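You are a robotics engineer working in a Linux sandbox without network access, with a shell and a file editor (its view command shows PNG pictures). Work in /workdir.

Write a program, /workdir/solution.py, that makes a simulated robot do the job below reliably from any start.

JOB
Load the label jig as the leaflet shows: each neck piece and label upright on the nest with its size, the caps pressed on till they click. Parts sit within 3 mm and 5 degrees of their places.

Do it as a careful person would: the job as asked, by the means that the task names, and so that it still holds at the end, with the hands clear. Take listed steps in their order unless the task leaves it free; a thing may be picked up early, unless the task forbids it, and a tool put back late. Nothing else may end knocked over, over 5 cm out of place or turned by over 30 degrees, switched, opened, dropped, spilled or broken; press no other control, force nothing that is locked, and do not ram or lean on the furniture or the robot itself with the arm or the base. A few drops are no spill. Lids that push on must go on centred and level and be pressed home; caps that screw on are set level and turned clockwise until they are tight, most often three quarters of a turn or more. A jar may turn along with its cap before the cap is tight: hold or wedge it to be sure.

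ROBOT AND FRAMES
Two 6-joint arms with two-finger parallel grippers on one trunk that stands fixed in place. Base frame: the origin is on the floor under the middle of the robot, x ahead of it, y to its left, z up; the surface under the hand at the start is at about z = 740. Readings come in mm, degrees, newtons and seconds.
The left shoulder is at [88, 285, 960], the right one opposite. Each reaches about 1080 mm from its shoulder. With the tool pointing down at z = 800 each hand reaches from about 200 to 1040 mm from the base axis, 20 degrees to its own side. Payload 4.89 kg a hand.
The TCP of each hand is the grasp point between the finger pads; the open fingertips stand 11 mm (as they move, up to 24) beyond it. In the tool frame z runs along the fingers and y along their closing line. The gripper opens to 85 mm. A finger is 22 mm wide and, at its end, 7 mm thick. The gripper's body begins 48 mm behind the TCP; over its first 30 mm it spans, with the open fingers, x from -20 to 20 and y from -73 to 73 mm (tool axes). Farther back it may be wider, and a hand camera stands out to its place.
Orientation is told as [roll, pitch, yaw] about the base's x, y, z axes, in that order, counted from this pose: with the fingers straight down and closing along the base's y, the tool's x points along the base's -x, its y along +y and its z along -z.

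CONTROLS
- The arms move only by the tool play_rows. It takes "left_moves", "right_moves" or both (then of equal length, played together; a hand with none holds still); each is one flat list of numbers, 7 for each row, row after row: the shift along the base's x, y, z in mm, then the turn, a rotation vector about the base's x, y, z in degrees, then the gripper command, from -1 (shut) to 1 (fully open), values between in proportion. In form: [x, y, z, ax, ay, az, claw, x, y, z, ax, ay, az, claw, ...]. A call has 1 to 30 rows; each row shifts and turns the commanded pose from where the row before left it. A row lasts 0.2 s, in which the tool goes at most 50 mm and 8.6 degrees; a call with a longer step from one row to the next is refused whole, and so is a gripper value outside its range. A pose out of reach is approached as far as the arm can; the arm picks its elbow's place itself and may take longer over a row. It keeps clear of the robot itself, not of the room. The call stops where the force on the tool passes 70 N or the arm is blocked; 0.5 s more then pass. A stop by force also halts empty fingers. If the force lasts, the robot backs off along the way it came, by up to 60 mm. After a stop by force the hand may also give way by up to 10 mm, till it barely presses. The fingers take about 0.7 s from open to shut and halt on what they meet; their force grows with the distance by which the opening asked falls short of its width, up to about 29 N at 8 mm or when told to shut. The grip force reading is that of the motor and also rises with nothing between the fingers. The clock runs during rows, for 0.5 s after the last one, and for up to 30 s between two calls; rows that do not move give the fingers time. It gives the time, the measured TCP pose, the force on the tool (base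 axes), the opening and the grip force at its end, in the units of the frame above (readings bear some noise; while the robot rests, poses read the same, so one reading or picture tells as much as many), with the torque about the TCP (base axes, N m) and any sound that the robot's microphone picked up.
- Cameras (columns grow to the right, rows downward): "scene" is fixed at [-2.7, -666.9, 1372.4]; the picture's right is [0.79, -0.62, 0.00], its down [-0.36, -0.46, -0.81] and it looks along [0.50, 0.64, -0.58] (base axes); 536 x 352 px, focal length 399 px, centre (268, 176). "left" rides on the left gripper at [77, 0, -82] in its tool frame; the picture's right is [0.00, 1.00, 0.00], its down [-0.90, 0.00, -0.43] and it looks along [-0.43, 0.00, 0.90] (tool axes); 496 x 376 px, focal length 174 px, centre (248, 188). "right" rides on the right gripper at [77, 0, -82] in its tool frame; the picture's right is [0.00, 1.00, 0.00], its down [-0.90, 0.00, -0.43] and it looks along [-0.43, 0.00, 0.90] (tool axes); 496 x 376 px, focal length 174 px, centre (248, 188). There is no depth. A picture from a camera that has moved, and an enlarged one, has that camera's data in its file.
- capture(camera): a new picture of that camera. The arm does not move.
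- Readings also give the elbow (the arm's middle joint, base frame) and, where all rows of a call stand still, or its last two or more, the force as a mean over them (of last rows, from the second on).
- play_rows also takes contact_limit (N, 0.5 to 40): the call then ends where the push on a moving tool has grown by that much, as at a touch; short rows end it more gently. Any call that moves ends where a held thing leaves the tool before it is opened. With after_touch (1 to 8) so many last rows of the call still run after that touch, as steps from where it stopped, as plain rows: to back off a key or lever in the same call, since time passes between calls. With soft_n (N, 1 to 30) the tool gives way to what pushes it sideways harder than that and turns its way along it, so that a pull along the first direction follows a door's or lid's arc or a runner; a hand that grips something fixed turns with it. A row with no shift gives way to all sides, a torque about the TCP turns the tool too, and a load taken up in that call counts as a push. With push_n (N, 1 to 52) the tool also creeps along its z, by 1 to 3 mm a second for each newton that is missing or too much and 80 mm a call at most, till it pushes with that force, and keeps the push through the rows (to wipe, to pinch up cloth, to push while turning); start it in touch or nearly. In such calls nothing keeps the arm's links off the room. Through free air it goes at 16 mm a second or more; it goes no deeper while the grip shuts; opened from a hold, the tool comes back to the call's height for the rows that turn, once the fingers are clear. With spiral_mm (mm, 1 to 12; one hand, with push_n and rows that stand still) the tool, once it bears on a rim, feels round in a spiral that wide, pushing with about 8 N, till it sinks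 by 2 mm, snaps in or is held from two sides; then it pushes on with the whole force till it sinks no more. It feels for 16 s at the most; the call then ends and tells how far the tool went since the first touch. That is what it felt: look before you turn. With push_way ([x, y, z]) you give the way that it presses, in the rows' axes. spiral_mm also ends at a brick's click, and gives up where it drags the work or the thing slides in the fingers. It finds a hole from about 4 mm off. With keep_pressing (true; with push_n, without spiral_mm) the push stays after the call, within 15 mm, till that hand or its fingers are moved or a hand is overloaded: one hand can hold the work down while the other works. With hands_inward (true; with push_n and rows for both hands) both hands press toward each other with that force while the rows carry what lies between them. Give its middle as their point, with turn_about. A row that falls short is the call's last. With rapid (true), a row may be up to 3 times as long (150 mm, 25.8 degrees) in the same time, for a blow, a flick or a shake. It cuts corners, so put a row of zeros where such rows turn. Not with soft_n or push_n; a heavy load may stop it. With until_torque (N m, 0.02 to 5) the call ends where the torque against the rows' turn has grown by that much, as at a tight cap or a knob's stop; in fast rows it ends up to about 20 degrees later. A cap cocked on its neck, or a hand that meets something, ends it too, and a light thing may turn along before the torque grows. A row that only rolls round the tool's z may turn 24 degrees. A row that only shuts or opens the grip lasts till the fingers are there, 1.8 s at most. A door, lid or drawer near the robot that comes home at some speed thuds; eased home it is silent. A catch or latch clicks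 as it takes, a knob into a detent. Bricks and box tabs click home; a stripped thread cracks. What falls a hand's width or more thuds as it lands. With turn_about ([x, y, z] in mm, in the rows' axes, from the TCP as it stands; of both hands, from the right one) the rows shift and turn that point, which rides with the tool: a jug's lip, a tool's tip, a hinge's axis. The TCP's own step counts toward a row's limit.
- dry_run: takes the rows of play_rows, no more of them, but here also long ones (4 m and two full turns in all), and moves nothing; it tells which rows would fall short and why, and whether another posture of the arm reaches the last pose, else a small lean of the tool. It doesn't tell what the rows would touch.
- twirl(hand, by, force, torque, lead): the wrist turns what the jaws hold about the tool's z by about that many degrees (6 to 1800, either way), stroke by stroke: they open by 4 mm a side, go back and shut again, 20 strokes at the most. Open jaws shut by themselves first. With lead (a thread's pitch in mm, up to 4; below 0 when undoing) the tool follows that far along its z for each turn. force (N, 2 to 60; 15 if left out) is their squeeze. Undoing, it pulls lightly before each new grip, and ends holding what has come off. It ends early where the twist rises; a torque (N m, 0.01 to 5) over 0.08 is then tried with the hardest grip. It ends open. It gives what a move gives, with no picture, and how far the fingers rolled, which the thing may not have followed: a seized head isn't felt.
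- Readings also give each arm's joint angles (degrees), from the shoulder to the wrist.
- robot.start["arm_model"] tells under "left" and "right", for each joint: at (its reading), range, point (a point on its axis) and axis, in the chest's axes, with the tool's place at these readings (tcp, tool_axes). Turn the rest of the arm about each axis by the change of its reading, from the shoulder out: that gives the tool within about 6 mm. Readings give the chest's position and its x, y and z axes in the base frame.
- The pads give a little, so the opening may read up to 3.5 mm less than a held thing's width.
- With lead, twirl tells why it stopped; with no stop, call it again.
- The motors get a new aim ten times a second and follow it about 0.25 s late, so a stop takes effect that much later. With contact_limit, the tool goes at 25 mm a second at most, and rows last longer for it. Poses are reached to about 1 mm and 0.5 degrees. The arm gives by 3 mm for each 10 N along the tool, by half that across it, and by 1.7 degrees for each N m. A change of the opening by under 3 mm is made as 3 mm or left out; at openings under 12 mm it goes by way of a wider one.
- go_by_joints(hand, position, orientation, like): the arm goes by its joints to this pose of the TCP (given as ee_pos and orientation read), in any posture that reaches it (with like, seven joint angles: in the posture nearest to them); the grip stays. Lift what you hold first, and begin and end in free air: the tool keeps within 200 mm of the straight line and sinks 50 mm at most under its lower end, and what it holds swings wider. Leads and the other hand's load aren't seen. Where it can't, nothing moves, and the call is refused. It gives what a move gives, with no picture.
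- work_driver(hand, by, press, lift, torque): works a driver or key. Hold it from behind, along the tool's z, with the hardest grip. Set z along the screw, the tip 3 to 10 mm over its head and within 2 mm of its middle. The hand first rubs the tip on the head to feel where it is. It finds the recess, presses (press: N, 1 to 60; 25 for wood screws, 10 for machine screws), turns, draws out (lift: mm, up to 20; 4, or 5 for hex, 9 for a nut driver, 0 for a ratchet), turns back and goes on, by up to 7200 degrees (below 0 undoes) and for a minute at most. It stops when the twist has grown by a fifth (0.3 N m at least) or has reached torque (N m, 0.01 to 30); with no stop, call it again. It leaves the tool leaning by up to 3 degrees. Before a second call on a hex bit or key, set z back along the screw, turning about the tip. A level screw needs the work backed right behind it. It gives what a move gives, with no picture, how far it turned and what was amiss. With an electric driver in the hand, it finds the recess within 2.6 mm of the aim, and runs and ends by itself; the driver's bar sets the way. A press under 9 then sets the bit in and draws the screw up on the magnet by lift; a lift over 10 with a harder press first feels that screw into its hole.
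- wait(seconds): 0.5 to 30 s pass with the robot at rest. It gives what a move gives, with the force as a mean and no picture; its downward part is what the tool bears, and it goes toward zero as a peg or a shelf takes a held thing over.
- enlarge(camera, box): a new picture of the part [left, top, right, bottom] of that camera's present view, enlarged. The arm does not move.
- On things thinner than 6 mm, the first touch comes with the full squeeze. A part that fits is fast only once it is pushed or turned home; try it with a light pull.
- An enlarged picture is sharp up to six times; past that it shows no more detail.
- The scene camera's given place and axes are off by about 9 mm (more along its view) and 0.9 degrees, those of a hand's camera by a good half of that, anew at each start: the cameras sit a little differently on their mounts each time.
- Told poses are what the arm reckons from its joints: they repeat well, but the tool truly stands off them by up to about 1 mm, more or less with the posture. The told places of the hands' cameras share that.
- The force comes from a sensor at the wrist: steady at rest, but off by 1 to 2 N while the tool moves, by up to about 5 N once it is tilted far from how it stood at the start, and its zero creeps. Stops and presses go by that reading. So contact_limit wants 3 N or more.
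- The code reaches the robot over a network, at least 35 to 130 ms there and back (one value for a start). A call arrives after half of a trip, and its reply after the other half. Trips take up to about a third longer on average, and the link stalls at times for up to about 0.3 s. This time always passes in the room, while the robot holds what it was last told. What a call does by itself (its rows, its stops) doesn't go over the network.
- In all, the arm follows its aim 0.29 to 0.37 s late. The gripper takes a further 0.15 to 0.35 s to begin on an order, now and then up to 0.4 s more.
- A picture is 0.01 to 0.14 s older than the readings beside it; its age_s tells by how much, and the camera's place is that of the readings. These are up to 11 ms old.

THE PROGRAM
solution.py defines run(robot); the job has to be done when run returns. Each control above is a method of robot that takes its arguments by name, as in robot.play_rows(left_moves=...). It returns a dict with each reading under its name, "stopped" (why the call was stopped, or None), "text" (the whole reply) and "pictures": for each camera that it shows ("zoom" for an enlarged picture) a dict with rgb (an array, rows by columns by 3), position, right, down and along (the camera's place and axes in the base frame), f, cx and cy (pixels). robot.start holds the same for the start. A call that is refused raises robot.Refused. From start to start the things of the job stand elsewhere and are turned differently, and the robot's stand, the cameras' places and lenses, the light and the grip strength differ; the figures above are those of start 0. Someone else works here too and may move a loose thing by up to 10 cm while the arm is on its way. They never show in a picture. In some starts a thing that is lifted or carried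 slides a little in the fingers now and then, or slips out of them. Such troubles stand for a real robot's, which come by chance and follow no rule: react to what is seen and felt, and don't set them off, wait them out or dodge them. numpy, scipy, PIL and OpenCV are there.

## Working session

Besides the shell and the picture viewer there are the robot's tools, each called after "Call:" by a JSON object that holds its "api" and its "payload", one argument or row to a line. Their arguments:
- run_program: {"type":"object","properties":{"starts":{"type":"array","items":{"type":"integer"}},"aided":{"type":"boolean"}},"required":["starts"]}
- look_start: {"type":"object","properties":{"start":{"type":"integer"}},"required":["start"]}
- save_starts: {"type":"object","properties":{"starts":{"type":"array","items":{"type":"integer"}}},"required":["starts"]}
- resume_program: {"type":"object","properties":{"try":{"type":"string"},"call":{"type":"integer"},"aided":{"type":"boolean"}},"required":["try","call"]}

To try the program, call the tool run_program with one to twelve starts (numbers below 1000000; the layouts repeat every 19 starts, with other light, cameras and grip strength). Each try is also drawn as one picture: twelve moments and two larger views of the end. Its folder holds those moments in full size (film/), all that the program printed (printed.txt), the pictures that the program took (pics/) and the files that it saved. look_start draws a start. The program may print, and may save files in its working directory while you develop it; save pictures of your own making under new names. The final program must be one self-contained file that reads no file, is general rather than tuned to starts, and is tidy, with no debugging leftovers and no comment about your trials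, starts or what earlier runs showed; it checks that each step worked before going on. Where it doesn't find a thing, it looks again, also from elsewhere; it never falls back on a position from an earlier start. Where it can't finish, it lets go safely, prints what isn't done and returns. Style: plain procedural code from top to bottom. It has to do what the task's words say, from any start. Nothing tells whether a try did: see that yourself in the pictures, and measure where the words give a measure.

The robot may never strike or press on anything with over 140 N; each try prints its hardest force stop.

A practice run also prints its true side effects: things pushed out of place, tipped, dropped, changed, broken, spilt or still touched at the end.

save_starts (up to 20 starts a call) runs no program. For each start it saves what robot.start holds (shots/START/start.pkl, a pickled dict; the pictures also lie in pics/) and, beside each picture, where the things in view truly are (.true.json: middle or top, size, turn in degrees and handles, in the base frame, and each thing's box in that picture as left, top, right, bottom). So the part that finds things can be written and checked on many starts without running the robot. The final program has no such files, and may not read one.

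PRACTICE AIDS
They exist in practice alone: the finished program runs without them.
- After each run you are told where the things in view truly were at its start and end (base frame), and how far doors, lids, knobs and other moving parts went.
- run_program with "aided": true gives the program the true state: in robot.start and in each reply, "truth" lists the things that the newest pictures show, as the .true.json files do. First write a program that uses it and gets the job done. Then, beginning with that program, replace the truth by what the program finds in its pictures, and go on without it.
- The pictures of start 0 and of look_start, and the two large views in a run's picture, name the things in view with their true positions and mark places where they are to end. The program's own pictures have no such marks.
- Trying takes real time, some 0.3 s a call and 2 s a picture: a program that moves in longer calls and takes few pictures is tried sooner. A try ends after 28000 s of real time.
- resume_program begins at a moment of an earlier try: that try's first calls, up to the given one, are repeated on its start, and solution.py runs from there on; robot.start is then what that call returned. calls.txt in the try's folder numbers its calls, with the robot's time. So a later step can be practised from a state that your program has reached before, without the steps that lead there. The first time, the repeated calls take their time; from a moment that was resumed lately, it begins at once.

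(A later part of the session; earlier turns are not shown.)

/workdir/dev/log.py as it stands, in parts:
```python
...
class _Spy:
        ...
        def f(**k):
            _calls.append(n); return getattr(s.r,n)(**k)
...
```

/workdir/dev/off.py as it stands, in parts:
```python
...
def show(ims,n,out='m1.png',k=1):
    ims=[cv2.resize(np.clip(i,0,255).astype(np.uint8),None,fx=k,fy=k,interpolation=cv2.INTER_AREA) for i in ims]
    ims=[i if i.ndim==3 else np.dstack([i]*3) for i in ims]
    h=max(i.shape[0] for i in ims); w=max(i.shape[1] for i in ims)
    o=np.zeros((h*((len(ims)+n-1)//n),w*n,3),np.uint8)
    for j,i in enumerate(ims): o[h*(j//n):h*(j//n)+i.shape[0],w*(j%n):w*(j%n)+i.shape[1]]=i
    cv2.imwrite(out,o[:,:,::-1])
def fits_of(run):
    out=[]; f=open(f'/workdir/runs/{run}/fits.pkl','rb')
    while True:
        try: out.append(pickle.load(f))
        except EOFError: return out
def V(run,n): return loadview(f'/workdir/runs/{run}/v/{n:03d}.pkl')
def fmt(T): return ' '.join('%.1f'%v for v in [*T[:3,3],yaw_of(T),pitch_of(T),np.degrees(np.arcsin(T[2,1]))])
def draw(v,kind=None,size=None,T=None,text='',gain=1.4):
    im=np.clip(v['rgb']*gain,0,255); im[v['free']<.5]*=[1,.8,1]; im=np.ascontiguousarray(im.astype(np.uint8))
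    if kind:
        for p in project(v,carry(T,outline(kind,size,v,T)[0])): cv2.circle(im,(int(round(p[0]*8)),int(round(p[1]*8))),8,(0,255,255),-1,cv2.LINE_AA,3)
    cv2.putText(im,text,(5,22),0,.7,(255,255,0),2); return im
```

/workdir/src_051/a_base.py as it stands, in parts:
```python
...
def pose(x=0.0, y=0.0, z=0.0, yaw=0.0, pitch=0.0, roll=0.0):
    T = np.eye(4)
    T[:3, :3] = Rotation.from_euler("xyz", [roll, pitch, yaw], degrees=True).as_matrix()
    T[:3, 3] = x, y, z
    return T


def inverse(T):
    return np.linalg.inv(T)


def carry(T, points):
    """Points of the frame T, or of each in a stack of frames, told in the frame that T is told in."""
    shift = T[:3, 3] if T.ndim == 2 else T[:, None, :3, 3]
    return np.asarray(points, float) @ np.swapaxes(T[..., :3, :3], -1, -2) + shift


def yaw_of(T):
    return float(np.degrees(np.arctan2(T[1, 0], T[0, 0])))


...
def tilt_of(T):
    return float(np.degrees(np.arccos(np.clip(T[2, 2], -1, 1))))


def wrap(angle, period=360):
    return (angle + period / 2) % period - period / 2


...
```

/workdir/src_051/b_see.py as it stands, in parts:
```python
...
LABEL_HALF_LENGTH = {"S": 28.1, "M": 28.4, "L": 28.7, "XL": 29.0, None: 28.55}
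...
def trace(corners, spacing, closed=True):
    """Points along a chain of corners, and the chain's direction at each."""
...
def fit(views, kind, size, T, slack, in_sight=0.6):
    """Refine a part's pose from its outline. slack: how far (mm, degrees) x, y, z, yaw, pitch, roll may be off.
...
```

```bash
cd /workdir && ls -d runs/* 2>/dev/null | tail -20; ls -d */
```

```text
runs/047_start36
runs/048_start22
runs/049_start22
runs/050_start1
runs/050_start2
runs/050_start4
runs/050_start6
runs/051_start4
runs/052_start57
runs/052_start58
runs/052_start59
runs/052_start60
runs/052_start61
runs/052_start62
runs/052_start63
runs/052_start64
runs/052_start65
runs/052_start66
runs/052_start67
runs/052_start68
__pycache__/
dev/
pics/
runs/
shots/
src/
src_022/
src_030/
src_036/
src_038/
src_051/
start0/
```

```bash
cd /workdir && for s in 64 67; do echo == $s; awk '/load_one label/{f=1} f' runs/052_start$s/log.txt | cut -c1-230; done
```

```text
== 64
 510.9 == load_one label call 562
 510.9 take ('label', 'XL') call 562
 515.5    fit look_again [153] label XL | 10.1 -197.2 2.6 -90.0 -0.1 0.6 | d 0.3 0.2 -0.4 0.0 -0.1 0.6 | s 1.00
 518.6    lower 10.1 -197.2 22.6 -90.0 -0.0 0.0 -> 0.1 err -0.5 0.2 0.1 0.1 -0.0 0.4 [0.1, -0.3, 0.0] [0.02, 0.03, 0.05] 
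 519.9    gap 25.0 28.0 17.2
 520.9 put ('label', 'XL') 3 call 569
 520.9 bring_label ('label', 'XL') call 570
 525.7    fit measure_in_hand [155] label XL | -37.3 -60.0 21.6 -90.2 0.1 -0.4 | d 0.0 1.3 0.0 -0.4 0.3 -0.2 | s 0.91
 527.5    lower -39.8 -59.4 36.6 -89.6 0.1 -0.4 -> -0.0 err 0.1 0.3 -0.0 -0.3 -0.1 0.0 [-0.3, 0.3, 0.4] [-0.03, -0.04, 0.04] stopped in row 6 (right hand):
 529.0    gap 31.200000000000003 30.7 0.0
 530.6    gap 34.0 33.9 0.2
 531.9 confirm ('label', 'XL') 3 call 578
 531.9    fit confirm [156] label XL | -38.2 -60.2 9.4 -89.2 0.0 -0.0 | d 0.2 0.8 -0.1 0.8 0.0 -0.0 | s 0.99
 531.9 == load_one label call 579
 531.9 take ('label', 'S') call 579
 534.5    fit look_again [157] label S | -60.2 -197.1 2.8 -90.0 -0.2 -0.2 | d 0.4 -0.1 -0.2 -0.1 -0.9 0.1 | s 0.99
 537.6    lower -60.2 -197.1 22.6 -90.0 -0.0 0.0 -> -0.5 err -0.0 0.3 -0.5 0.2 0.0 0.1 [0.0, 0.3, -0.3] [-0.05, 0.02, 0.06] 
 539.3    gap 25.0 28.0 17.8
 540.4 put ('label', 'S') 0 call 586
 540.4 bring_label ('label', 'S') call 587
 545.8    fit measure_in_hand [159] label S | 52.4 60.1 22.5 -90.5 0.1 -0.4 | d 0.2 1.2 0.2 -1.1 0.3 -0.2 | s 0.80
 547.6    lower 50.0 60.3 36.6 -89.3 -0.1 0.4 -> -0.3 err 0.3 -0.1 -0.3 -0.5 0.2 0.3 [-0.1, 0.1, 1.1] [-0.03, 0.0, 0.04] stopped in row 6 (right hand):
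 549.5    gap 31.200000000000003 30.7 0.0
 551.1    gap 34.0 33.9 0.1
 552.4 confirm ('label', 'S') 0 call 595
 552.4    fit confirm [160] label S | 51.4 59.7 9.5 -89.5 -0.2 0.0 | d 0.3 0.4 0.0 0.5 -0.2 0.0 | s 0.99
 552.4 == load_one label call 596
 552.4 take ('label', 'M') call 596
 555.5    fit look_again [161] label M | 80.1 -197.3 2.8 -90.0 -0.1 0.3 | d -0.0 0.2 -0.2 -0.1 -0.5 0.7 | s 0.99
 558.6    lower 80.1 -197.3 22.6 -90.0 -0.0 0.0 -> -0.6 err -0.3 1.0 -0.6 -0.1 0.1 -0.3 [-0.2, 0.3, 0.1] [-0.06, -0.01, 0.05] 
 560.3    gap 25.0 28.0 16.8
 561.4 put ('label', 'M') 1 call 603
 561.4 bring_label ('label', 'M') call 604
 566.2    fit measure_in_hand [163] label M | 52.3 -59.6 23.2 -91.5 0.4 -1.2 | d -0.0 1.1 0.2 -1.7 0.1 -1.2 | s 0.83
 568.1    lower 50.5 -59.7 36.6 -88.4 0.1 0.6 -> -0.2 err 0.3 -0.0 -0.2 0.1 -0.5 0.1 [0.0, -0.4, 0.9] [0.03, -0.04, 0.04] stopped in row 6 (right hand):
 569.5    gap 31.200000000000003 30.7 0.1
 571.2    gap 34.0 33.9 0.1
 572.5 confirm ('label', 'M') 1 call 612
 572.5    fit confirm [164] label M | 52.1 -60.8 10.2 -88.2 -0.4 0.9 | d 0.8 1.1 0.7 1.8 -0.4 0.9 | s 0.97
 572.5 == load_one label call 613
 572.5 take ('label', 'L') call 613
 575.5    fit look_again [165] label L | -130.2 -196.9 2.7 -90.0 -0.2 0.0 | d -0.1 0.1 -0.3 -0.1 -0.1 0.2 | s 1.00
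 578.7    lower -130.2 -196.9 22.6 -90.0 -0.0 0.0 -> 0.2 err 0.2 0.3 0.2 -0.2 0.3 0.1 [-0.2, 0.1, -0.1] [-0.05, -0.03, 0.03] 
 580.4    gap 25.0 28.0 17.8
 581.4 put ('label', 'L') 2 call 620
 581.4 bring_label ('label', 'L') call 621
 587.0    fit measure_in_hand [167] label L | -37.3 60.3 21.8 -91.6 -0.0 -0.3 | d -0.0 1.3 0.3 -1.5 0.3 -0.2 | s 0.85
 588.7    lower -40.0 59.7 36.5 -88.7 0.2 0.2 -> -0.1 err 0.3 0.0 -0.1 -0.2 0.1 0.3 [-0.1, 0.7, 1.0] [-0.11, -0.02, 0.05] stopped in row 5 (right hand):
 590.2    gap 31.200000000000003 30.7 0.1
 591.9    gap 34.0 33.9 0.0
 593.1 confirm ('label', 'L') 2 call 629
 593.1    fit confirm [168] label L | -38.3 59.8 9.6 -88.9 -0.1 0.1 | d 0.2 0.7 0.1 1.1 -0.1 0.1 | s 1.00
 596.5 confirm ('label', 'S') 0 call 634
 596.5    fit confirm [170] label S | 51.4 59.9 9.6 -89.4 0.3 -0.1 | d 0.1 0.4 0.1 0.6 0.3 -0.1 | s 1.00
 596.5 confirm ('label', 'XL') 3 call 635
 596.5    fit confirm [171] label XL | -38.2 -60.2 9.5 -89.2 -0.0 -0.0 | d 0.2 0.8 0.0 0.8 -0.0 -0.0 | s 1.00
 596.5 confirm ('label', 'L') 2 call 636
 596.5    fit confirm [172] label L | -38.4 59.7 9.6 -88.8 0.1 -0.1 | d 0.3 0.6 0.1 1.2 0.1 -0.1 | s 1.00
 596.5 confirm ('label', 'M') 1 call 637
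 596.5    fit confirm [173] label M | 52.2 -60.4 11.0 -88.3 -0.5 2.4 | d 0.4 1.2 1.5 1.7 -0.5 2.4 | s 1.00
 601.1 end {'right': (array([-5.5,  0.7,  1.9,  0.2,  0.3,  0.4]), '546.5 -100.3 752.3 0.1 -0.0 0.0'), 'left': (array([ 0.9,  3.3,  3.3, -0.5,  0.2, -0.1]), '544.9 -100.2 752.1 -0.0 0.0 0.0')}
== 67
 500.9 == load_one label call 498
 500.9 take ('label', 'XL') call 498
 505.5    fit look_again [139] label XL | 10.8 -196.5 2.9 -90.0 0.1 0.2 | d -0.5 -0.4 -0.1 -0.1 -0.2 0.2 | s 1.00
 508.6    lower 10.8 -196.5 22.6 90.0 -0.0 0.0 -> -0.5 err -0.1 -0.5 -0.5 -0.0 0.1 0.0 [-0.1, 0.7, 0.5] [-0.09, -0.04, 0.01] 
 514.6    gap 25.0 28.0 4.1
 515.7 put ('label', 'XL') 3 call 505
 515.7 bring_label ('label', 'XL') call 506
 520.5    fit measure_in_hand [141] label XL | -38.0 -60.0 21.9 -89.2 0.2 -0.9 | d -0.1 1.1 -0.3 1.0 0.0 -0.8 | s 0.83
 522.4    lower -39.8 -60.1 36.7 88.9 0.2 -0.6 -> -0.4 err -0.3 -0.6 -0.5 0.2 0.2 -0.2 [-0.1, 0.0, 1.3] [-0.02, -0.02, 0.01] stopped in row 6 (right hand):
 523.5    gap 31.200000000000003 31.5 0.1
 524.6    gap 34.0 34.5 0.1
 526.0 confirm ('label', 'XL') 3 call 514
 526.0    fit confirm [142] label XL | -37.7 -60.5 9.4 -91.0 0.0 -0.0 | d 0.5 1.3 -0.1 -1.0 0.0 -0.0 | s 0.99
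 526.0 == load_one label call 515
 526.0 take ('label', 'S') call 515
 528.7    fit look_again [143] label S | -59.0 -196.6 2.9 -90.0 0.4 -0.1 | d -0.7 0.2 -0.1 -0.1 0.3 0.7 | s 1.00
 531.9    lower -59.0 -196.6 22.6 90.0 -0.0 0.0 -> -0.1 err 0.5 -0.4 -0.1 0.0 -0.0 0.0 [0.1, 0.5, 0.6] [-0.06, 0.0, 0.0] 
 537.8    gap 25.0 28.0 6.3
 538.9 put ('label', 'S') 0 call 522
 538.9 bring_label ('label', 'S') call 523
 542.3    play {'rapid': True} stopped in row 13 (right hand): the held thing left the tool; the commanded pose is now the measured one [] [602.4, 15.9, 793.1] [0.0, 0.1, 0.0]
 542.3 TROUBLE bring_label a label is not in the fingers
 542.3 TROUBLE put a label is not in the fingers
 542.3 let_go right call 525
 543.8    gap 34.0 34.5 0.0
 545.1 locate_tray right call 527
 547.9    fit locate_tray [144] tray None | -34.2 -294.6 -4.0 0.0 0.0 0.0 | d 3.0 -0.2 0.0 -0.0 0.0 0.0 | s 0.84
 550.7 == load_one label call 535
 550.7 survey label call 535
 552.4    best [147] label None | 80.1 -196.9 3.2 90.2 -0.4 0.1 | d -0.2 0.1 -0.3 -0.1 -0.4 0.1 | s 1.00
 552.4    fit recognise [147] label M | 80.3 -197.4 2.3 -90.0 -0.3 0.2 | d 0.6 0.2 -0.9 -0.1 -0.7 0.3 | s 1.00
 552.4    best [148] label None | 7.2 -83.3 5.4 0.9 -0.0 -1.5 | d -7.4 0.7 1.8 0.7 -0.0 -1.5 | s 1.00
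 552.4    fit recognise [148] label S | 7.2 -80.9 13.5 -179.0 0.3 -0.7 | d -0.0 -2.1 8.2 0.1 0.3 -2.2 | s 1.00
 555.9    best [150] label None | -129.0 -197.1 3.5 90.0 -0.5 0.0 | d 0.2 -0.5 -0.0 -0.3 -0.5 0.0 | s 1.00
 555.9    fit recognise [150] label L | -129.0 -196.8 2.7 -90.0 0.2 -0.1 | d -0.3 0.0 -0.8 -0.0 -0.3 -0.1 | s 1.00
 555.9 examine ('label', 'S') call 546
 562.5    best [151, 152, 153] label S | 7.3 -81.0 12.9 -179.1 0.2 0.0 | d -0.0 0.1 -0.2 -0.1 -0.2 0.8 | s 0.95
 562.5 take ('label', 'S') call 558
 565.2    fit look_again [154] label S | 7.4 -81.4 13.1 -179.1 0.2 0.0 | d -0.1 0.3 -0.0 0.0 0.0 0.0 | s 1.00
 568.4    lower 7.4 -81.4 32.7 0.9 -0.0 0.0 -> -0.5 err -0.2 0.0 -0.5 0.1 -0.0 0.1 [-0.1, 0.7, 0.4] [-0.1, -0.04, -0.01] 
 574.3    gap 25.0 28.0 6.1
 575.5 put ('label', 'S') 0 call 565
 575.5 bring_label ('label', 'S') call 566
 579.3    fit measure_in_hand [156] label S | 52.1 58.9 22.0 -90.2 -0.1 -0.3 | d 1.0 0.9 -0.4 0.0 -0.2 -0.2 | s 0.93
 581.1    lower 50.0 60.7 36.5 90.1 -0.0 -0.1 -> -0.7 err -0.2 -0.3 -0.7 0.2 0.0 -0.1 [0.4, 0.7, 1.2] [-0.09, 0.0, 0.02] stopped in row 6 (right hand):
 582.2    gap 31.200000000000003 31.5 0.0
 583.4    gap 34.0 34.5 0.1
 584.7 confirm ('label', 'S') 0 call 574
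 584.7    fit confirm [157] label S | 51.7 59.9 9.4 -89.5 0.2 0.1 | d 0.1 0.7 -0.1 0.5 0.2 0.1 | s 1.00
 584.7 == load_one label call 575
 584.7 examine ('label', 'M') call 575
 591.9    best [158, 159, 160] label M | 80.7 -196.5 3.1 -90.0 0.0 -0.3 | d -0.9 0.4 0.1 0.0 0.3 -0.4 | s 0.95
 591.9 take ('label', 'M') call 587
 596.2    fit look_again [161] label M | 81.1 -196.5 3.0 -90.0 0.0 -0.3 | d -0.0 0.4 -0.0 -0.0 0.0 0.0 | s 0.99
 599.4    lower 81.1 -196.5 22.6 90.0 -0.0 0.0 -> 0.5 err -0.2 0.5 0.5 0.3 -0.0 0.1 [0.1, 0.4, 0.9] [-0.05, 0.0, 0.01] 
 605.3    gap 25.0 28.0 5.4
 606.4 put ('label', 'M') 1 call 594
 606.4 bring_label ('label', 'M') call 595
 611.6    fit measure_in_hand [163] label M | 52.4 -59.5 21.1 -89.4 0.3 -0.5 | d -0.4 1.2 -0.0 0.7 0.3 -0.3 | s 0.90
 613.6    lower 49.8 -60.2 36.7 89.6 0.2 -0.8 -> -0.8 err -0.4 0.5 -0.8 0.2 -0.0 -0.1 [0.0, 0.3, 1.0] [-0.02, -0.02, 0.0] stopped in row 6 (right hand):
 615.4    gap 31.200000000000003 31.5 0.0
 616.5    gap 34.0 34.8 0.0
 617.8 confirm ('label', 'M') 1 call 603
 617.8    fit confirm [164] label M | 51.1 -60.6 9.5 -90.1 0.2 -0.2 | d 0.6 0.1 0.0 -0.1 0.2 -0.2 | s 0.99
 617.8 == load_one label call 604
 617.8 examine ('label', 'L') call 604
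 625.0    best [165, 166, 167] label L | -129.6 -197.2 3.3 -89.9 0.0 -0.2 | d 0.4 -0.6 0.3 0.1 -0.2 -0.1 | s 0.80
 625.0 take ('label', 'L') call 616
 629.6    fit look_again [168] label L | -129.2 -197.1 3.0 -90.0 0.0 -0.2 | d -0.1 0.4 0.0 -0.1 0.0 0.0 | s 1.00
 632.8    lower -129.2 -197.1 22.6 90.0 -0.0 0.0 -> 0.1 err 0.0 -0.7 0.1 -0.1 -0.1 -0.1 [-0.3, 0.0, 0.5] [-0.01, -0.05, 0.01] 
 638.7    gap 25.0 28.0 4.9
 639.9 put ('label', 'L') 2 call 623
 639.9 bring_label ('label', 'L') call 624
 645.3    fit measure_in_hand [170] label L | -38.6 60.0 21.4 -88.4 0.3 -1.4 | d -0.4 1.2 -0.0 1.4 0.4 -1.2 | s 0.83
 647.4    lower -40.0 59.7 37.0 88.5 0.2 -1.5 -> -0.8 err 0.7 -0.5 -0.8 0.1 0.2 -0.0 [-0.1, 0.3, 1.4] [-0.03, -0.03, 0.01] stopped in row 6 (right hand):
 648.5    gap 31.200000000000003 31.5 0.1
 649.6    gap 34.0 34.5 0.0
 651.0 confirm ('label', 'L') 2 call 632
 651.0    fit confirm [171] label L | -38.2 60.7 9.7 -91.1 0.5 0.7 | d -0.7 0.8 0.2 -1.1 0.5 0.7 | s 0.98
 654.5 confirm ('label', 'XL') 3 call 637
 654.5    fit confirm [173] label XL | -38.0 -60.6 9.4 -90.9 0.1 0.1 | d 0.6 1.0 -0.1 -0.9 0.1 0.1 | s 1.00
 654.5 confirm ('label', 'M') 1 call 638
 654.5    fit confirm [174] label M | 50.8 -61.0 9.5 -90.1 -0.2 -0.1 | d 1.0 -0.2 0.0 -0.1 -0.2 -0.1 | s 1.00
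 654.5 confirm ('label', 'S') 0 call 639
 654.5    fit confirm [175] label S | 51.5 59.8 9.5 -89.4 0.3 -0.2 | d 0.2 0.5 0.0 0.6 0.3 -0.2 | s 1.00
 654.5 confirm ('label', 'L') 2 call 640
 654.5    fit confirm [176] label L | -38.5 60.8 8.9 -91.3 1.0 2.5 | d -0.8 0.5 -0.6 -1.3 1.0 2.5 | s 1.00
 659.1 end {'right': (array([-4.4,  3.1,  2.7, -0.1,  0. , -0.3]), '596.1 -1.1 752.0 -0.2 0.0 0.0'), 'left': (array([ 0.1, -1.8, -6.6, -0.1,  0.4, -0.6]), '595.2 -0.2 752.5 0.1 -0.0 0.0')}
```

```bash
cd /workdir && cat > dev/t15.py <<'EOF'
exec(open('/workdir/dev/off.py').read())
ims=[]
for run,n in (('052_start64',164),('052_start64',173),('052_start64',170),('052_start67',171),('052_start67',176),('052_start67',174)):
    v=V(run,n); ims.append(np.clip(v['rgb']*1.2,0,255)); print(v['rgb'].shape,v['f'])
show(ims,3,'m1.png',1.0)
EOF
python3 dev/t15.py; ls runs/052_start64; cat runs/052_start64/*.txt | grep -i "label" | tail -12 | cut -c1-250
```

```text
(376, 496, 3) 630.5
(376, 496, 3) 921.5
(376, 496, 3) 911.3
(376, 496, 3) 626.7
(376, 496, 3) 768.6
(376, 496, 3) 919.2
calls.txt
film
film.png
fits.pkl
log.txt
pics
printed.txt
solution.py
v
w
 581.4 bring_label ('label', 'L') call 621
 587.0    fit measure_in_hand [167] label L | -37.3 60.3 21.8 -91.6 -0.0 -0.3 | d -0.0 1.3 0.3 -1.5 0.3 -0.2 | s 0.85
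 593.1 confirm ('label', 'L') 2 call 629
 593.1    fit confirm [168] label L | -38.3 59.8 9.6 -88.9 -0.1 0.1 | d 0.2 0.7 0.1 1.1 -0.1 0.1 | s 1.00
 596.5 confirm ('label', 'S') 0 call 634
 596.5    fit confirm [170] label S | 51.4 59.9 9.6 -89.4 0.3 -0.1 | d 0.1 0.4 0.1 0.6 0.3 -0.1 | s 1.00
 596.5 confirm ('label', 'XL') 3 call 635
 596.5    fit confirm [171] label XL | -38.2 -60.2 9.5 -89.2 -0.0 -0.0 | d 0.2 0.8 0.0 0.8 -0.0 -0.0 | s 1.00
 596.5 confirm ('label', 'L') 2 call 636
 596.5    fit confirm [172] label L | -38.4 59.7 9.6 -88.8 0.1 -0.1 | d 0.3 0.6 0.1 1.2 0.1 -0.1 | s 1.00
 596.5 confirm ('label', 'M') 1 call 637
 596.5    fit confirm [173] label M | 52.2 -60.4 11.0 -88.3 -0.5 2.4 | d 0.4 1.2 1.5 1.7 -0.5 2.4 | s 1.00
```

View /workdir/m1.png

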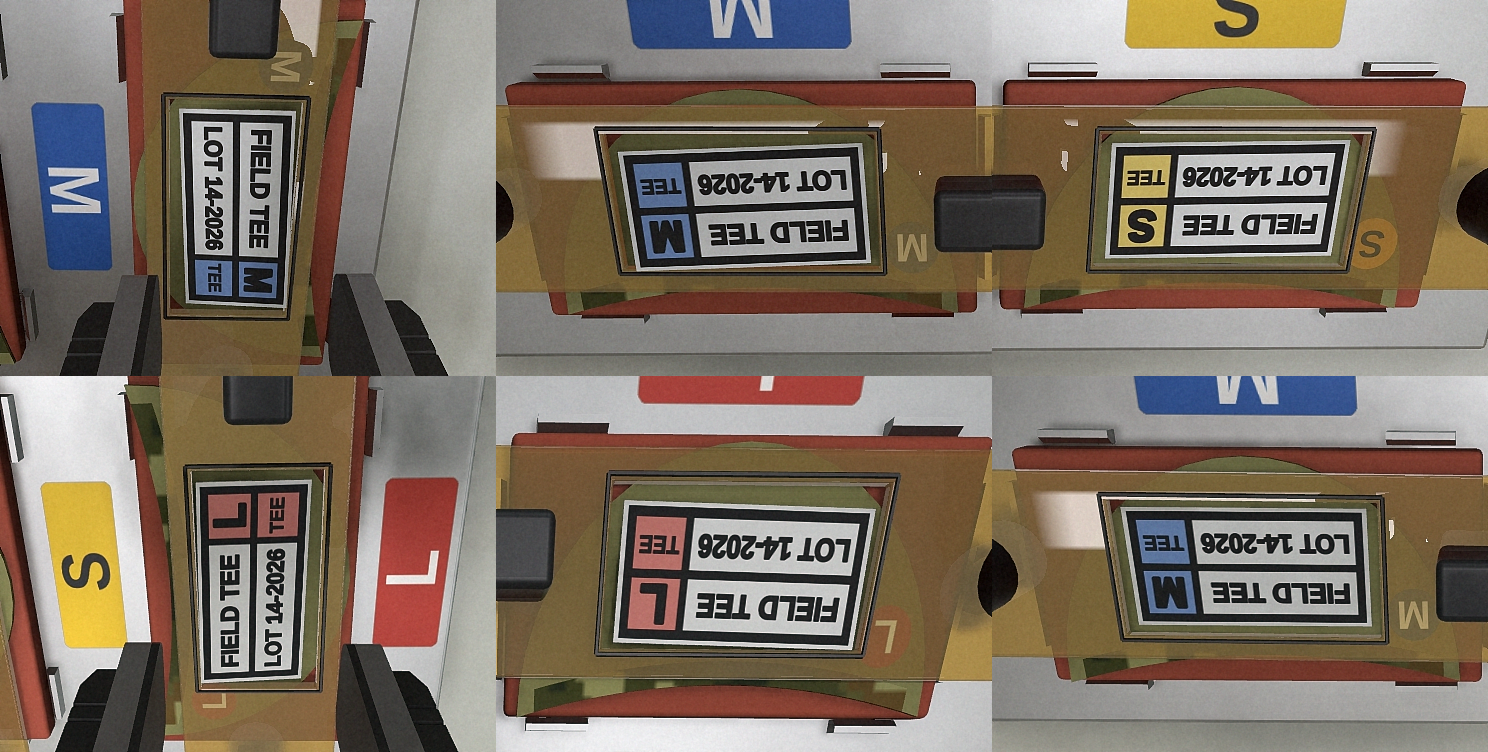

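```bash
cd /workdir && cat > dev/t15.py <<'EOF'
exec(open('/workdir/dev/off.py').read())
ims=[]
for run,n in (('052_start64',163),('052_start64',155),('052_start67',170),('052_start67',156)):
    v=V(run,n); f=[f for f in fits_of(run) if f['views']==[n]][-1]
    im=cv2.resize(draw(v,'label',f['size'],f['T'],gain=1.2),None,fx=1.5,fy=1.5,interpolation=cv2.INTER_CUBIC)
    ims.append(im); print(fmt(inverse(v['hand'])@f['T0']),'|',fmt(inverse(v['hand'])@f['T']))
show(ims,2,'m1.png',1.0)
EOF
python3 dev/t15.py
```

```text
0.4 -0.8 -19.1 0.0 -0.2 0.6 | 0.4 0.3 -18.9 -1.6 -0.1 -0.6
0.6 -0.3 -19.9 -0.1 -0.4 0.6 | 0.6 0.9 -19.9 -0.4 -0.1 0.4
-0.0 0.7 -19.7 -179.9 -0.1 -0.3 | 0.4 -0.5 -19.8 -178.5 0.3 -1.5
0.2 -0.1 -19.1 179.9 0.2 0.1 | -0.8 -1.0 -19.5 179.9 -0.0 -0.1
```

View /workdir/m1.png

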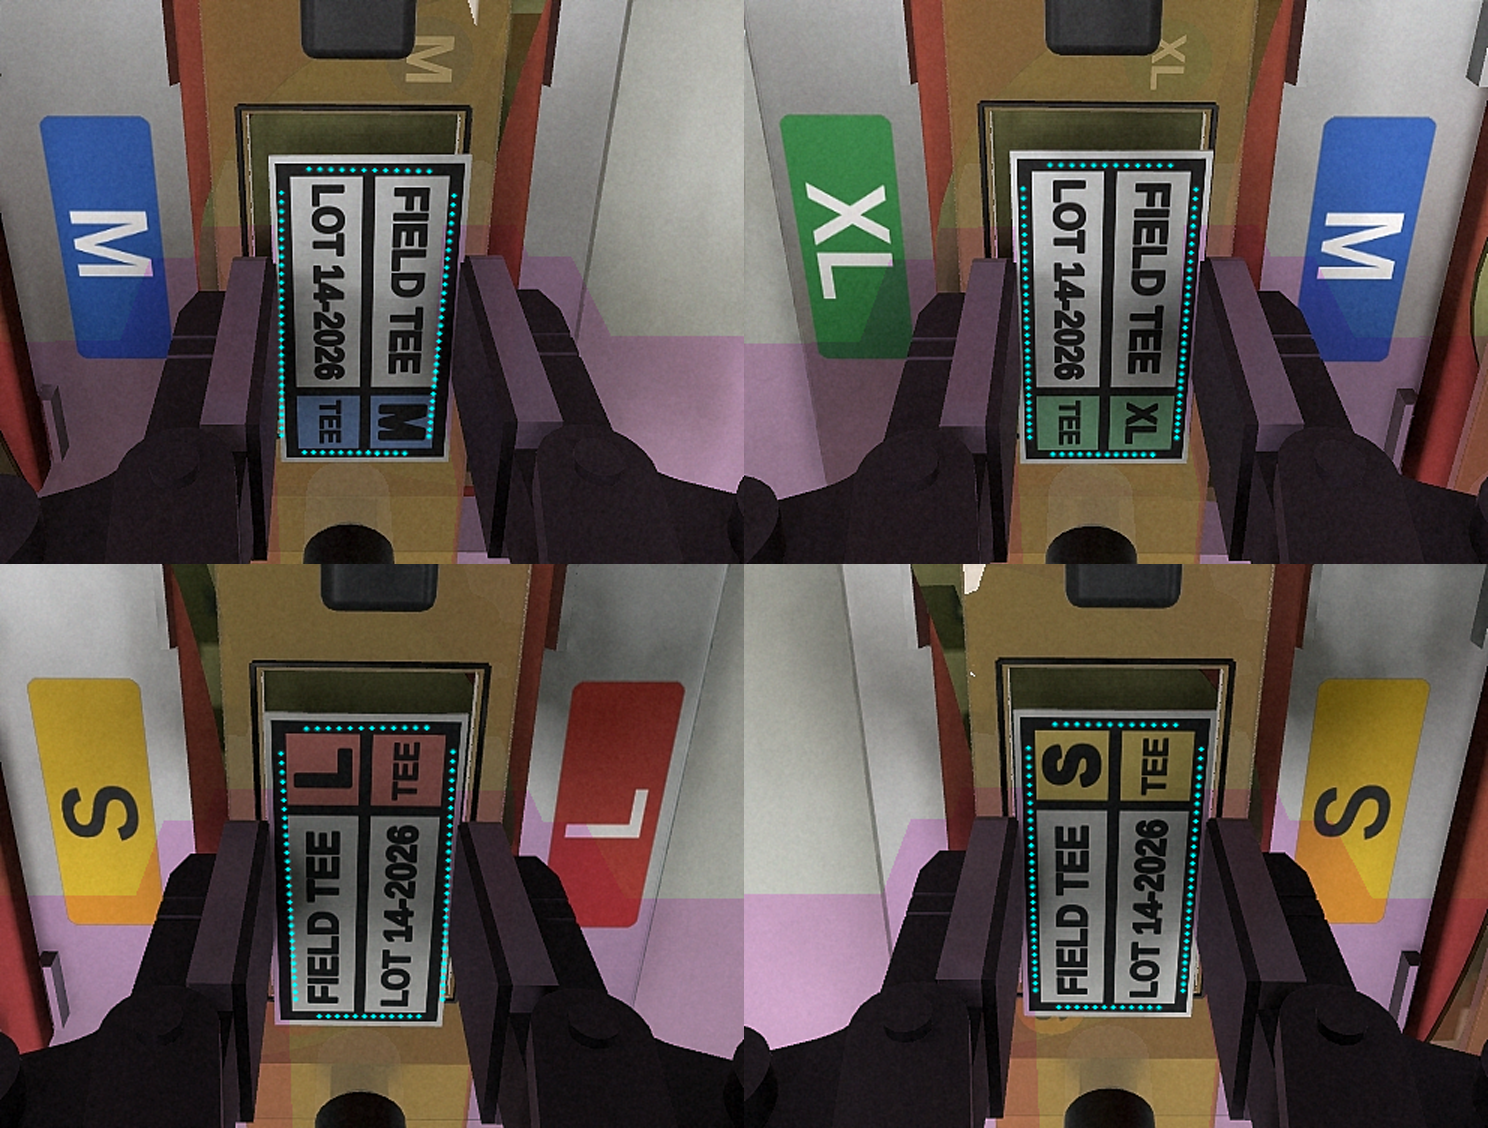

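```bash
cd /workdir && cat > dev/t16.py <<'EOF'
exec(open('/workdir/dev/off.py').read())
import os
rows=[]
for d in sorted(glob.glob('/workdir/runs/052*')+glob.glob('/workdir/runs/038*')):
    run=os.path.basename(d); F=[f for f in fits_of(run) if f['kind']=='label']
    for i,f in enumerate(F):
        if f['who']!='measure_in_hand': continue
        nxt=next((g for g in F[i+1:] if g['who'] in('confirm','measure_in_hand','recognise')),None)
        if not nxt or nxt['who']!='confirm' or nxt['support']<.6: continue
        v=V(run,f['views'][0]); c=V(run,nxt['views'][0]); P=nxt['T0']
        H=inverse(v['hand'])@f['T']; turn=abs(yaw_of(H))>90
        Hl=inverse(H)  # hand in label frame
        tips=carry(Hl,[0,0,-19.5])
        L,s=fit([c],'label',f['size'],P,(6,6,6,6,10,10)); e=inverse(P)@L
        # guide window
        plate=c['plate']; p=inverse(plate)@P
        G0=plate@pose(p[0,3],0,9.5,-90)
        G,gs=fit([c],'guide',None,G0,(3,3,0.01,2,0.01,0.01),0.3)
        win=inverse(P)@G@inverse(G0)@P
        rows.append((turn,tips[1],wrap(yaw_of(H),180),np.degrees(np.arcsin(H[1,2])),e[0,3],e[1,3],yaw_of(e),tilt_of(e),win[0,3],win[1,3],yaw_of(win),gs))
        print(run[:3],run[9:],'%2s'%f['size'],'turn %d tipsy %5.1f yaw %5.1f roll %5.1f | end x %5.1f y %5.1f yaw %5.1f tilt %4.1f | win x %5.1f y %5.1f yaw %5.1f s %.2f'%rows[-1])
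R=np.array(rows,float)
for t in (0,1):
    print(t,(R[:,0]==t).sum(),'mean',np.round(R[R[:,0]==t].mean(0),2),'sd',np.round(R[R[:,0]==t].std(0),2))
print('corr yaw', np.corrcoef(R[:,2],R[:,6])[0,1])
EOF
python3 dev/t16.py | tail -45
```

```text
052 58  S turn 0 tipsy   0.5 yaw   0.9 roll  -0.3 | end x  -0.7 y  -0.3 yaw  -1.4 tilt  0.3 | win x   0.4 y   0.6 yaw   0.1 s 1.00
052 58  M turn 0 tipsy   0.7 yaw   0.1 roll   0.7 | end x   0.2 y   0.2 yaw   0.2 tilt  0.2 | win x   0.6 y  -0.3 yaw  -0.2 s 1.00
052 58  L turn 0 tipsy   0.6 yaw   0.3 roll  -0.1 | end x  -0.3 y  -0.5 yaw  -0.6 tilt  0.3 | win x  -0.9 y   0.7 yaw   0.1 s 1.00
052 59 XL turn 0 tipsy  -0.3 yaw  -0.8 roll  -0.1 | end x   0.7 y  -0.1 yaw   0.7 tilt  0.1 | win x  -0.8 y   0.8 yaw   0.1 s 1.00
052 59  S turn 0 tipsy  -0.3 yaw  -0.5 roll   0.6 | end x   0.3 y   0.8 yaw   0.6 tilt  0.5 | win x   0.9 y   0.8 yaw   0.0 s 1.00
052 59  M turn 0 tipsy  -0.7 yaw  -0.1 roll   0.2 | end x  -0.7 y  -0.1 yaw   0.1 tilt  0.2 | win x   0.9 y   0.6 yaw  -0.0 s 1.00
052 59  L turn 1 tipsy  -0.2 yaw   0.5 roll   0.1 | end x   0.2 y  -0.0 yaw  -0.4 tilt  0.2 | win x  -0.6 y   0.5 yaw   0.1 s 1.00
052 60 XL turn 0 tipsy  -0.7 yaw  -0.1 roll  -0.1 | end x  -0.4 y  -0.0 yaw   0.2 tilt  0.1 | win x   0.2 y   0.4 yaw   0.3 s 1.00
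052 60  M turn 0 tipsy  -0.7 yaw  -0.8 roll   0.9 | end x  -0.6 y   0.6 yaw   0.7 tilt  0.2 | win x   0.5 y  -0.3 yaw  -0.1 s 1.00
052 60  S turn 0 tipsy  -1.3 yaw  -0.0 roll   0.1 | end x  -0.5 y  -0.1 yaw  -0.2 tilt  0.3 | win x   0.5 y  -0.0 yaw  -0.1 s 1.00
052 60  L turn 0 tipsy  -0.8 yaw  -0.1 roll  -0.5 | end x   0.1 y   0.7 yaw  -0.0 tilt  0.4 | win x   0.4 y   0.0 yaw   0.2 s 1.00
052 61  S turn 0 tipsy  -0.3 yaw  -0.5 roll  -0.3 | end x   0.4 y   0.8 yaw   0.6 tilt  0.2 | win x   0.3 y  -0.2 yaw   0.1 s 1.00
052 61  M turn 1 tipsy  -0.1 yaw   0.6 roll  -0.7 | end x  -0.5 y   0.7 yaw  -0.7 tilt  0.3 | win x   0.3 y  -0.6 yaw  -0.0 s 1.00
052 61  L turn 0 tipsy  -0.7 yaw  -0.2 roll  -0.0 | end x  -0.1 y  -0.3 yaw   0.1 tilt  0.2 | win x   0.5 y  -0.1 yaw  -0.1 s 1.00
052 62 XL turn 1 tipsy  -0.7 yaw   1.0 roll  -0.0 | end x  -0.3 y   1.0 yaw  -0.6 tilt  0.2 | win x   0.4 y  -0.1 yaw   0.1 s 1.00
052 62  S turn 1 tipsy  -0.3 yaw   0.5 roll   0.5 | end x  -0.4 y  -0.1 yaw  -0.7 tilt  0.2 | win x  -0.7 y   0.5 yaw  -0.1 s 1.00
052 62  M turn 1 tipsy  -0.6 yaw   0.3 roll  -0.3 | end x  -0.0 y  -0.2 yaw   0.1 tilt  0.4 | win x  -0.7 y   0.6 yaw  -0.1 s 1.00
052 62  L turn 1 tipsy  -0.4 yaw   0.1 roll   0.4 | end x  -0.4 y   0.6 yaw   0.2 tilt  0.2 | win x   0.5 y  -0.2 yaw   0.0 s 1.00
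052 63 XL turn 1 tipsy   0.5 yaw  -0.0 roll  -0.1 | end x  -0.4 y   0.6 yaw  -0.2 tilt  0.2 | win x  -0.7 y   0.0 yaw   0.1 s 1.00
052 63  S turn 1 tipsy   0.3 yaw   0.1 roll   0.0 | end x  -0.5 y   0.7 yaw  -0.3 tilt  0.3 | win x  -0.9 y   0.4 yaw  -0.0 s 1.00
052 63  M turn 1 tipsy   0.3 yaw  -0.3 roll  -0.6 | end x  -0.1 y   0.2 yaw  -0.0 tilt  0.1 | win x  -1.0 y   0.5 yaw   0.0 s 1.00
052 63  L turn 1 tipsy   0.5 yaw  -0.5 roll   0.0 | end x  -0.1 y  -0.1 yaw   0.7 tilt  0.1 | win x  -0.8 y  -0.5 yaw   0.1 s 1.00
052 64 XL turn 0 tipsy  -0.9 yaw  -0.4 roll  -0.4 | end x   0.2 y   0.8 yaw   0.8 tilt  0.1 | win x   0.1 y   0.1 yaw  -0.3 s 1.00
052 64  S turn 0 tipsy  -0.8 yaw  -0.7 roll   0.4 | end x   0.3 y   0.4 yaw   0.5 tilt  0.2 | win x   0.5 y   0.3 yaw  -0.1 s 1.00
052 64  M turn 0 tipsy  -0.3 yaw  -1.6 roll   0.6 | end x   0.6 y   1.0 yaw   1.8 tilt  6.0 | win x   0.4 y  -0.4 yaw  -0.3 s 1.00
052 64  L turn 0 tipsy  -0.9 yaw  -1.3 roll   0.2 | end x   0.2 y   0.7 yaw   1.1 tilt  0.5 | win x  -0.2 y   0.8 yaw  -0.3 s 1.00
052 65 XL turn 0 tipsy   0.7 yaw  -0.2 roll  -0.1 | end x  -0.8 y   0.3 yaw  -0.2 tilt  0.2 | win x  -1.0 y   0.6 yaw   0.2 s 1.00
052 65  S turn 0 tipsy   0.3 yaw  -0.1 roll  -0.1 | end x  -0.1 y   0.1 yaw   0.3 tilt  0.2 | win x  -0.4 y   0.1 yaw  -0.0 s 1.00
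052 65  M turn 0 tipsy   0.4 yaw   0.2 roll  -0.3 | end x  -0.3 y  -0.1 yaw  -0.4 tilt  0.5 | win x  -0.5 y   0.2 yaw   0.0 s 1.00
052 65  L turn 0 tipsy   0.4 yaw   0.4 roll  -0.1 | end x  -0.4 y   0.0 yaw  -0.8 tilt  0.1 | win x  -1.0 y   0.2 yaw   0.1 s 1.00
052 66 XL turn 0 tipsy  -0.5 yaw   0.1 roll   0.1 | end x  -0.3 y  -0.1 yaw  -0.2 tilt  0.1 | win x   0.0 y  -0.5 yaw   0.0 s 1.00
052 66  S turn 0 tipsy   0.1 yaw   0.1 roll  -0.1 | end x  -0.1 y   0.4 yaw  -1.1 tilt  0.4 | win x  -1.0 y   0.4 yaw   0.1 s 1.00
052 66  M turn 0 tipsy  -0.4 yaw  -0.1 roll   0.1 | end x  -0.0 y   0.6 yaw   0.3 tilt  0.3 | win x  -1.1 y   0.9 yaw   0.1 s 1.00
052 66  L turn 0 tipsy  -0.2 yaw  -0.5 roll  -0.4 | end x   0.2 y  -0.2 yaw   0.2 tilt  0.2 | win x   0.0 y  -0.4 yaw   0.0 s 1.00
052 67 XL turn 1 tipsy  -0.6 yaw   1.1 roll  -0.6 | end x   0.5 y   1.3 yaw  -1.0 tilt  0.1 | win x   0.5 y   0.2 yaw  -0.4 s 1.00
052 67  S turn 1 tipsy  -1.0 yaw  -0.1 roll  -0.1 | end x   0.1 y   0.7 yaw   0.5 tilt  0.4 | win x   0.7 y   0.9 yaw  -0.3 s 1.00
052 67  M turn 1 tipsy  -0.9 yaw   0.4 roll  -0.8 | end x   0.5 y   0.1 yaw  -0.1 tilt  0.6 | win x   0.3 y   0.1 yaw  -0.3 s 1.00
052 67  L turn 1 tipsy  -0.5 yaw   1.5 roll  -1.5 | end x  -0.3 y   0.7 yaw  -1.2 tilt  6.1 | win x   0.6 y  -0.8 yaw   0.0 s 1.00
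052 68 XL turn 0 tipsy  -0.3 yaw  -0.2 roll   0.6 | end x   0.2 y   0.6 yaw   0.8 tilt  0.1 | win x   0.3 y   1.0 yaw   0.1 s 1.00
052 68  S turn 0 tipsy  -0.4 yaw  -0.9 roll   0.3 | end x   0.4 y   0.5 yaw   1.0 tilt  0.4 | win x  -0.2 y   0.6 yaw  -0.0 s 1.00
052 68  M turn 0 tipsy  -0.3 yaw  -0.7 roll  -0.1 | end x   0.7 y   0.4 yaw   0.7 tilt  0.2 | win x  -0.2 y   0.7 yaw  -0.0 s 1.00
052 68  L turn 0 tipsy  -0.2 yaw  -0.5 roll  -0.1 | end x   0.1 y  -0.0 yaw   0.3 tilt  0.2 | win x   0.4 y   0.6 yaw   0.1 s 1.00
0 57 mean [ 0.   -0.09 -0.26  0.16  0.07  0.31  0.22  0.38 -0.1   0.24 -0.03  1.  ] sd [0.   0.55 0.6  0.39 0.38 0.47 0.76 0.76 0.56 0.46 0.17 0.  ]
1 37 mean [ 1.   -0.03  0.13 -0.07 -0.26  0.38 -0.11  0.41 -0.26  0.29 -0.05  1.  ] sd [0.   0.56 0.67 0.56 0.37 0.48 0.71 0.96 0.59 0.46 0.14 0.  ]
corr yaw -0.9201171246776204
```

```bash
cd /workdir && cat > dev/t17.py <<'EOF'
exec(open('/workdir/dev/off.py').read())
import os,re
cases=[]
for d in sorted(glob.glob('/workdir/runs/052*')+glob.glob('/workdir/runs/038*')):
    run=os.path.basename(d); F=[f for f in fits_of(run) if f['kind']=='label']
    for i,f in enumerate(F):
        if f['who']!='measure_in_hand': continue
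        nxt=next((g for g in F[i+1:] if g['who'] in('confirm','measure_in_hand','recognise')),None)
        if not nxt or nxt['who']!='confirm' or nxt['support']<.6: continue
        v=V(run,f['views'][0]); c=V(run,nxt['views'][0]); P=nxt['T0']
        L,s=fit([c],'label',f['size'],P,(6,6,6,6,10,10))
        cases.append((run,f,v,inverse(P)@L))
_outline=outline
def with_middle(kind,size,view,T):
    p,t=_outline(kind,size,view,T)
    h=LABEL_HALF_LENGTH[size]-4.6
    q,u=trace([(-h,0,.3),(h,0,.3)],1.5,False)
    return np.concatenate([p,q]),np.concatenate([t,u])
def squared(H):
    return H@pose(yaw=-wrap(yaw_of(H),180))
for name,out,slack,sq in (('old',_outline,(8,.6,1.5,1.5,3,2),0),('yaw.1',_outline,(8,.6,1.5,.1,3,2),1),('yaw.1 y1.5',_outline,(8,1.5,1.5,.1,3,2),1),('yaw.1 y1.5 roll1',_outline,(8,1.5,1.5,.1,3,1),1),
                       ('mid old',with_middle,(8,.6,1.5,1.5,3,2),0),('mid yaw.1',with_middle,(8,1.5,1.5,.1,3,2),1),('mid yaw.1 nosq',with_middle,(8,1.5,1.5,.1,3,2),0),('yaw.1 nosq',_outline,(8,1.5,1.5,.1,3,2),0)):
    outline=out; R=[]
    for run,f,v,e in cases:
        H0=inverse(v['hand'])@f['T0']
        if sq: H0=squared(H0)
        T,s=fit([v],'label',f['size'],v['hand']@H0,slack,0.45)
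        new=e@inverse(f['T'])@T   # true label relative to aim if T had been used ~ inverse(T)@true ; true=f['T']@e
        new=inverse(T)@f['T']@e
        H=inverse(v['hand'])@T
        R.append((new[0,3],new[1,3],yaw_of(new),np.degrees(np.arcsin(H[1,2])),s,abs(new[1,3]-.25)+abs(yaw_of(new))*.5))
    R=np.array(R); print('%-18s'%name,'mean',np.round(R.mean(0),2),'sd',np.round(R.std(0),2),'max',np.round(abs(R).max(0),2),'min s %.2f'%R[:,4].min())
EOF
python3 dev/t17.py
```

```text
old                mean [-0.06  0.34  0.09  0.07  0.85  0.7 ] sd [0.41 0.48 0.76 0.48 0.05 0.42] max [1.04 1.34 2.15 1.71 0.98 2.14] min s 0.78
yaw.1              mean [-0.05  0.3  -0.01  0.    0.85  0.53] sd [0.41 0.53 0.3  0.4  0.08 0.36] max [1.02 1.92 1.   0.91 0.98 1.88] min s 0.59
yaw.1 y1.5         mean [-0.07  0.23 -0.01  0.01  0.9   0.45] sd [0.39 0.39 0.3  0.38 0.06 0.22] max [0.95 1.24 1.   0.95 1.   1.12] min s 0.78
yaw.1 y1.5 roll1   mean [-0.07  0.23 -0.01  0.02  0.9   0.45] sd [0.39 0.39 0.3  0.28 0.06 0.22] max [0.95 1.23 1.   0.7  1.   1.12] min s 0.78
mid old            mean [-0.07  0.31 -0.02 -0.01  1.    0.48] sd [0.4  0.39 0.4  0.36 0.   0.25] max [1.   1.31 1.44 1.11 1.   1.21] min s 0.98
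mid yaw.1          mean [-0.07  0.3  -0.01 -0.    1.    0.45] sd [0.4  0.39 0.31 0.41 0.   0.23] max [0.94 1.31 1.03 1.14 1.   1.19] min s 0.98
mid yaw.1 nosq     mean [-0.07  0.3  -0.02 -0.01  1.    0.47] sd [0.4  0.39 0.34 0.44 0.01 0.23] max [0.93 1.28 1.19 1.21 1.   1.32] min s 0.95
yaw.1 nosq         mean [-0.06  0.23 -0.02  0.01  0.9   0.48] sd [0.4  0.4  0.35 0.4  0.06 0.23] max [0.97 1.14 1.18 1.03 1.   1.18] min s 0.78
```

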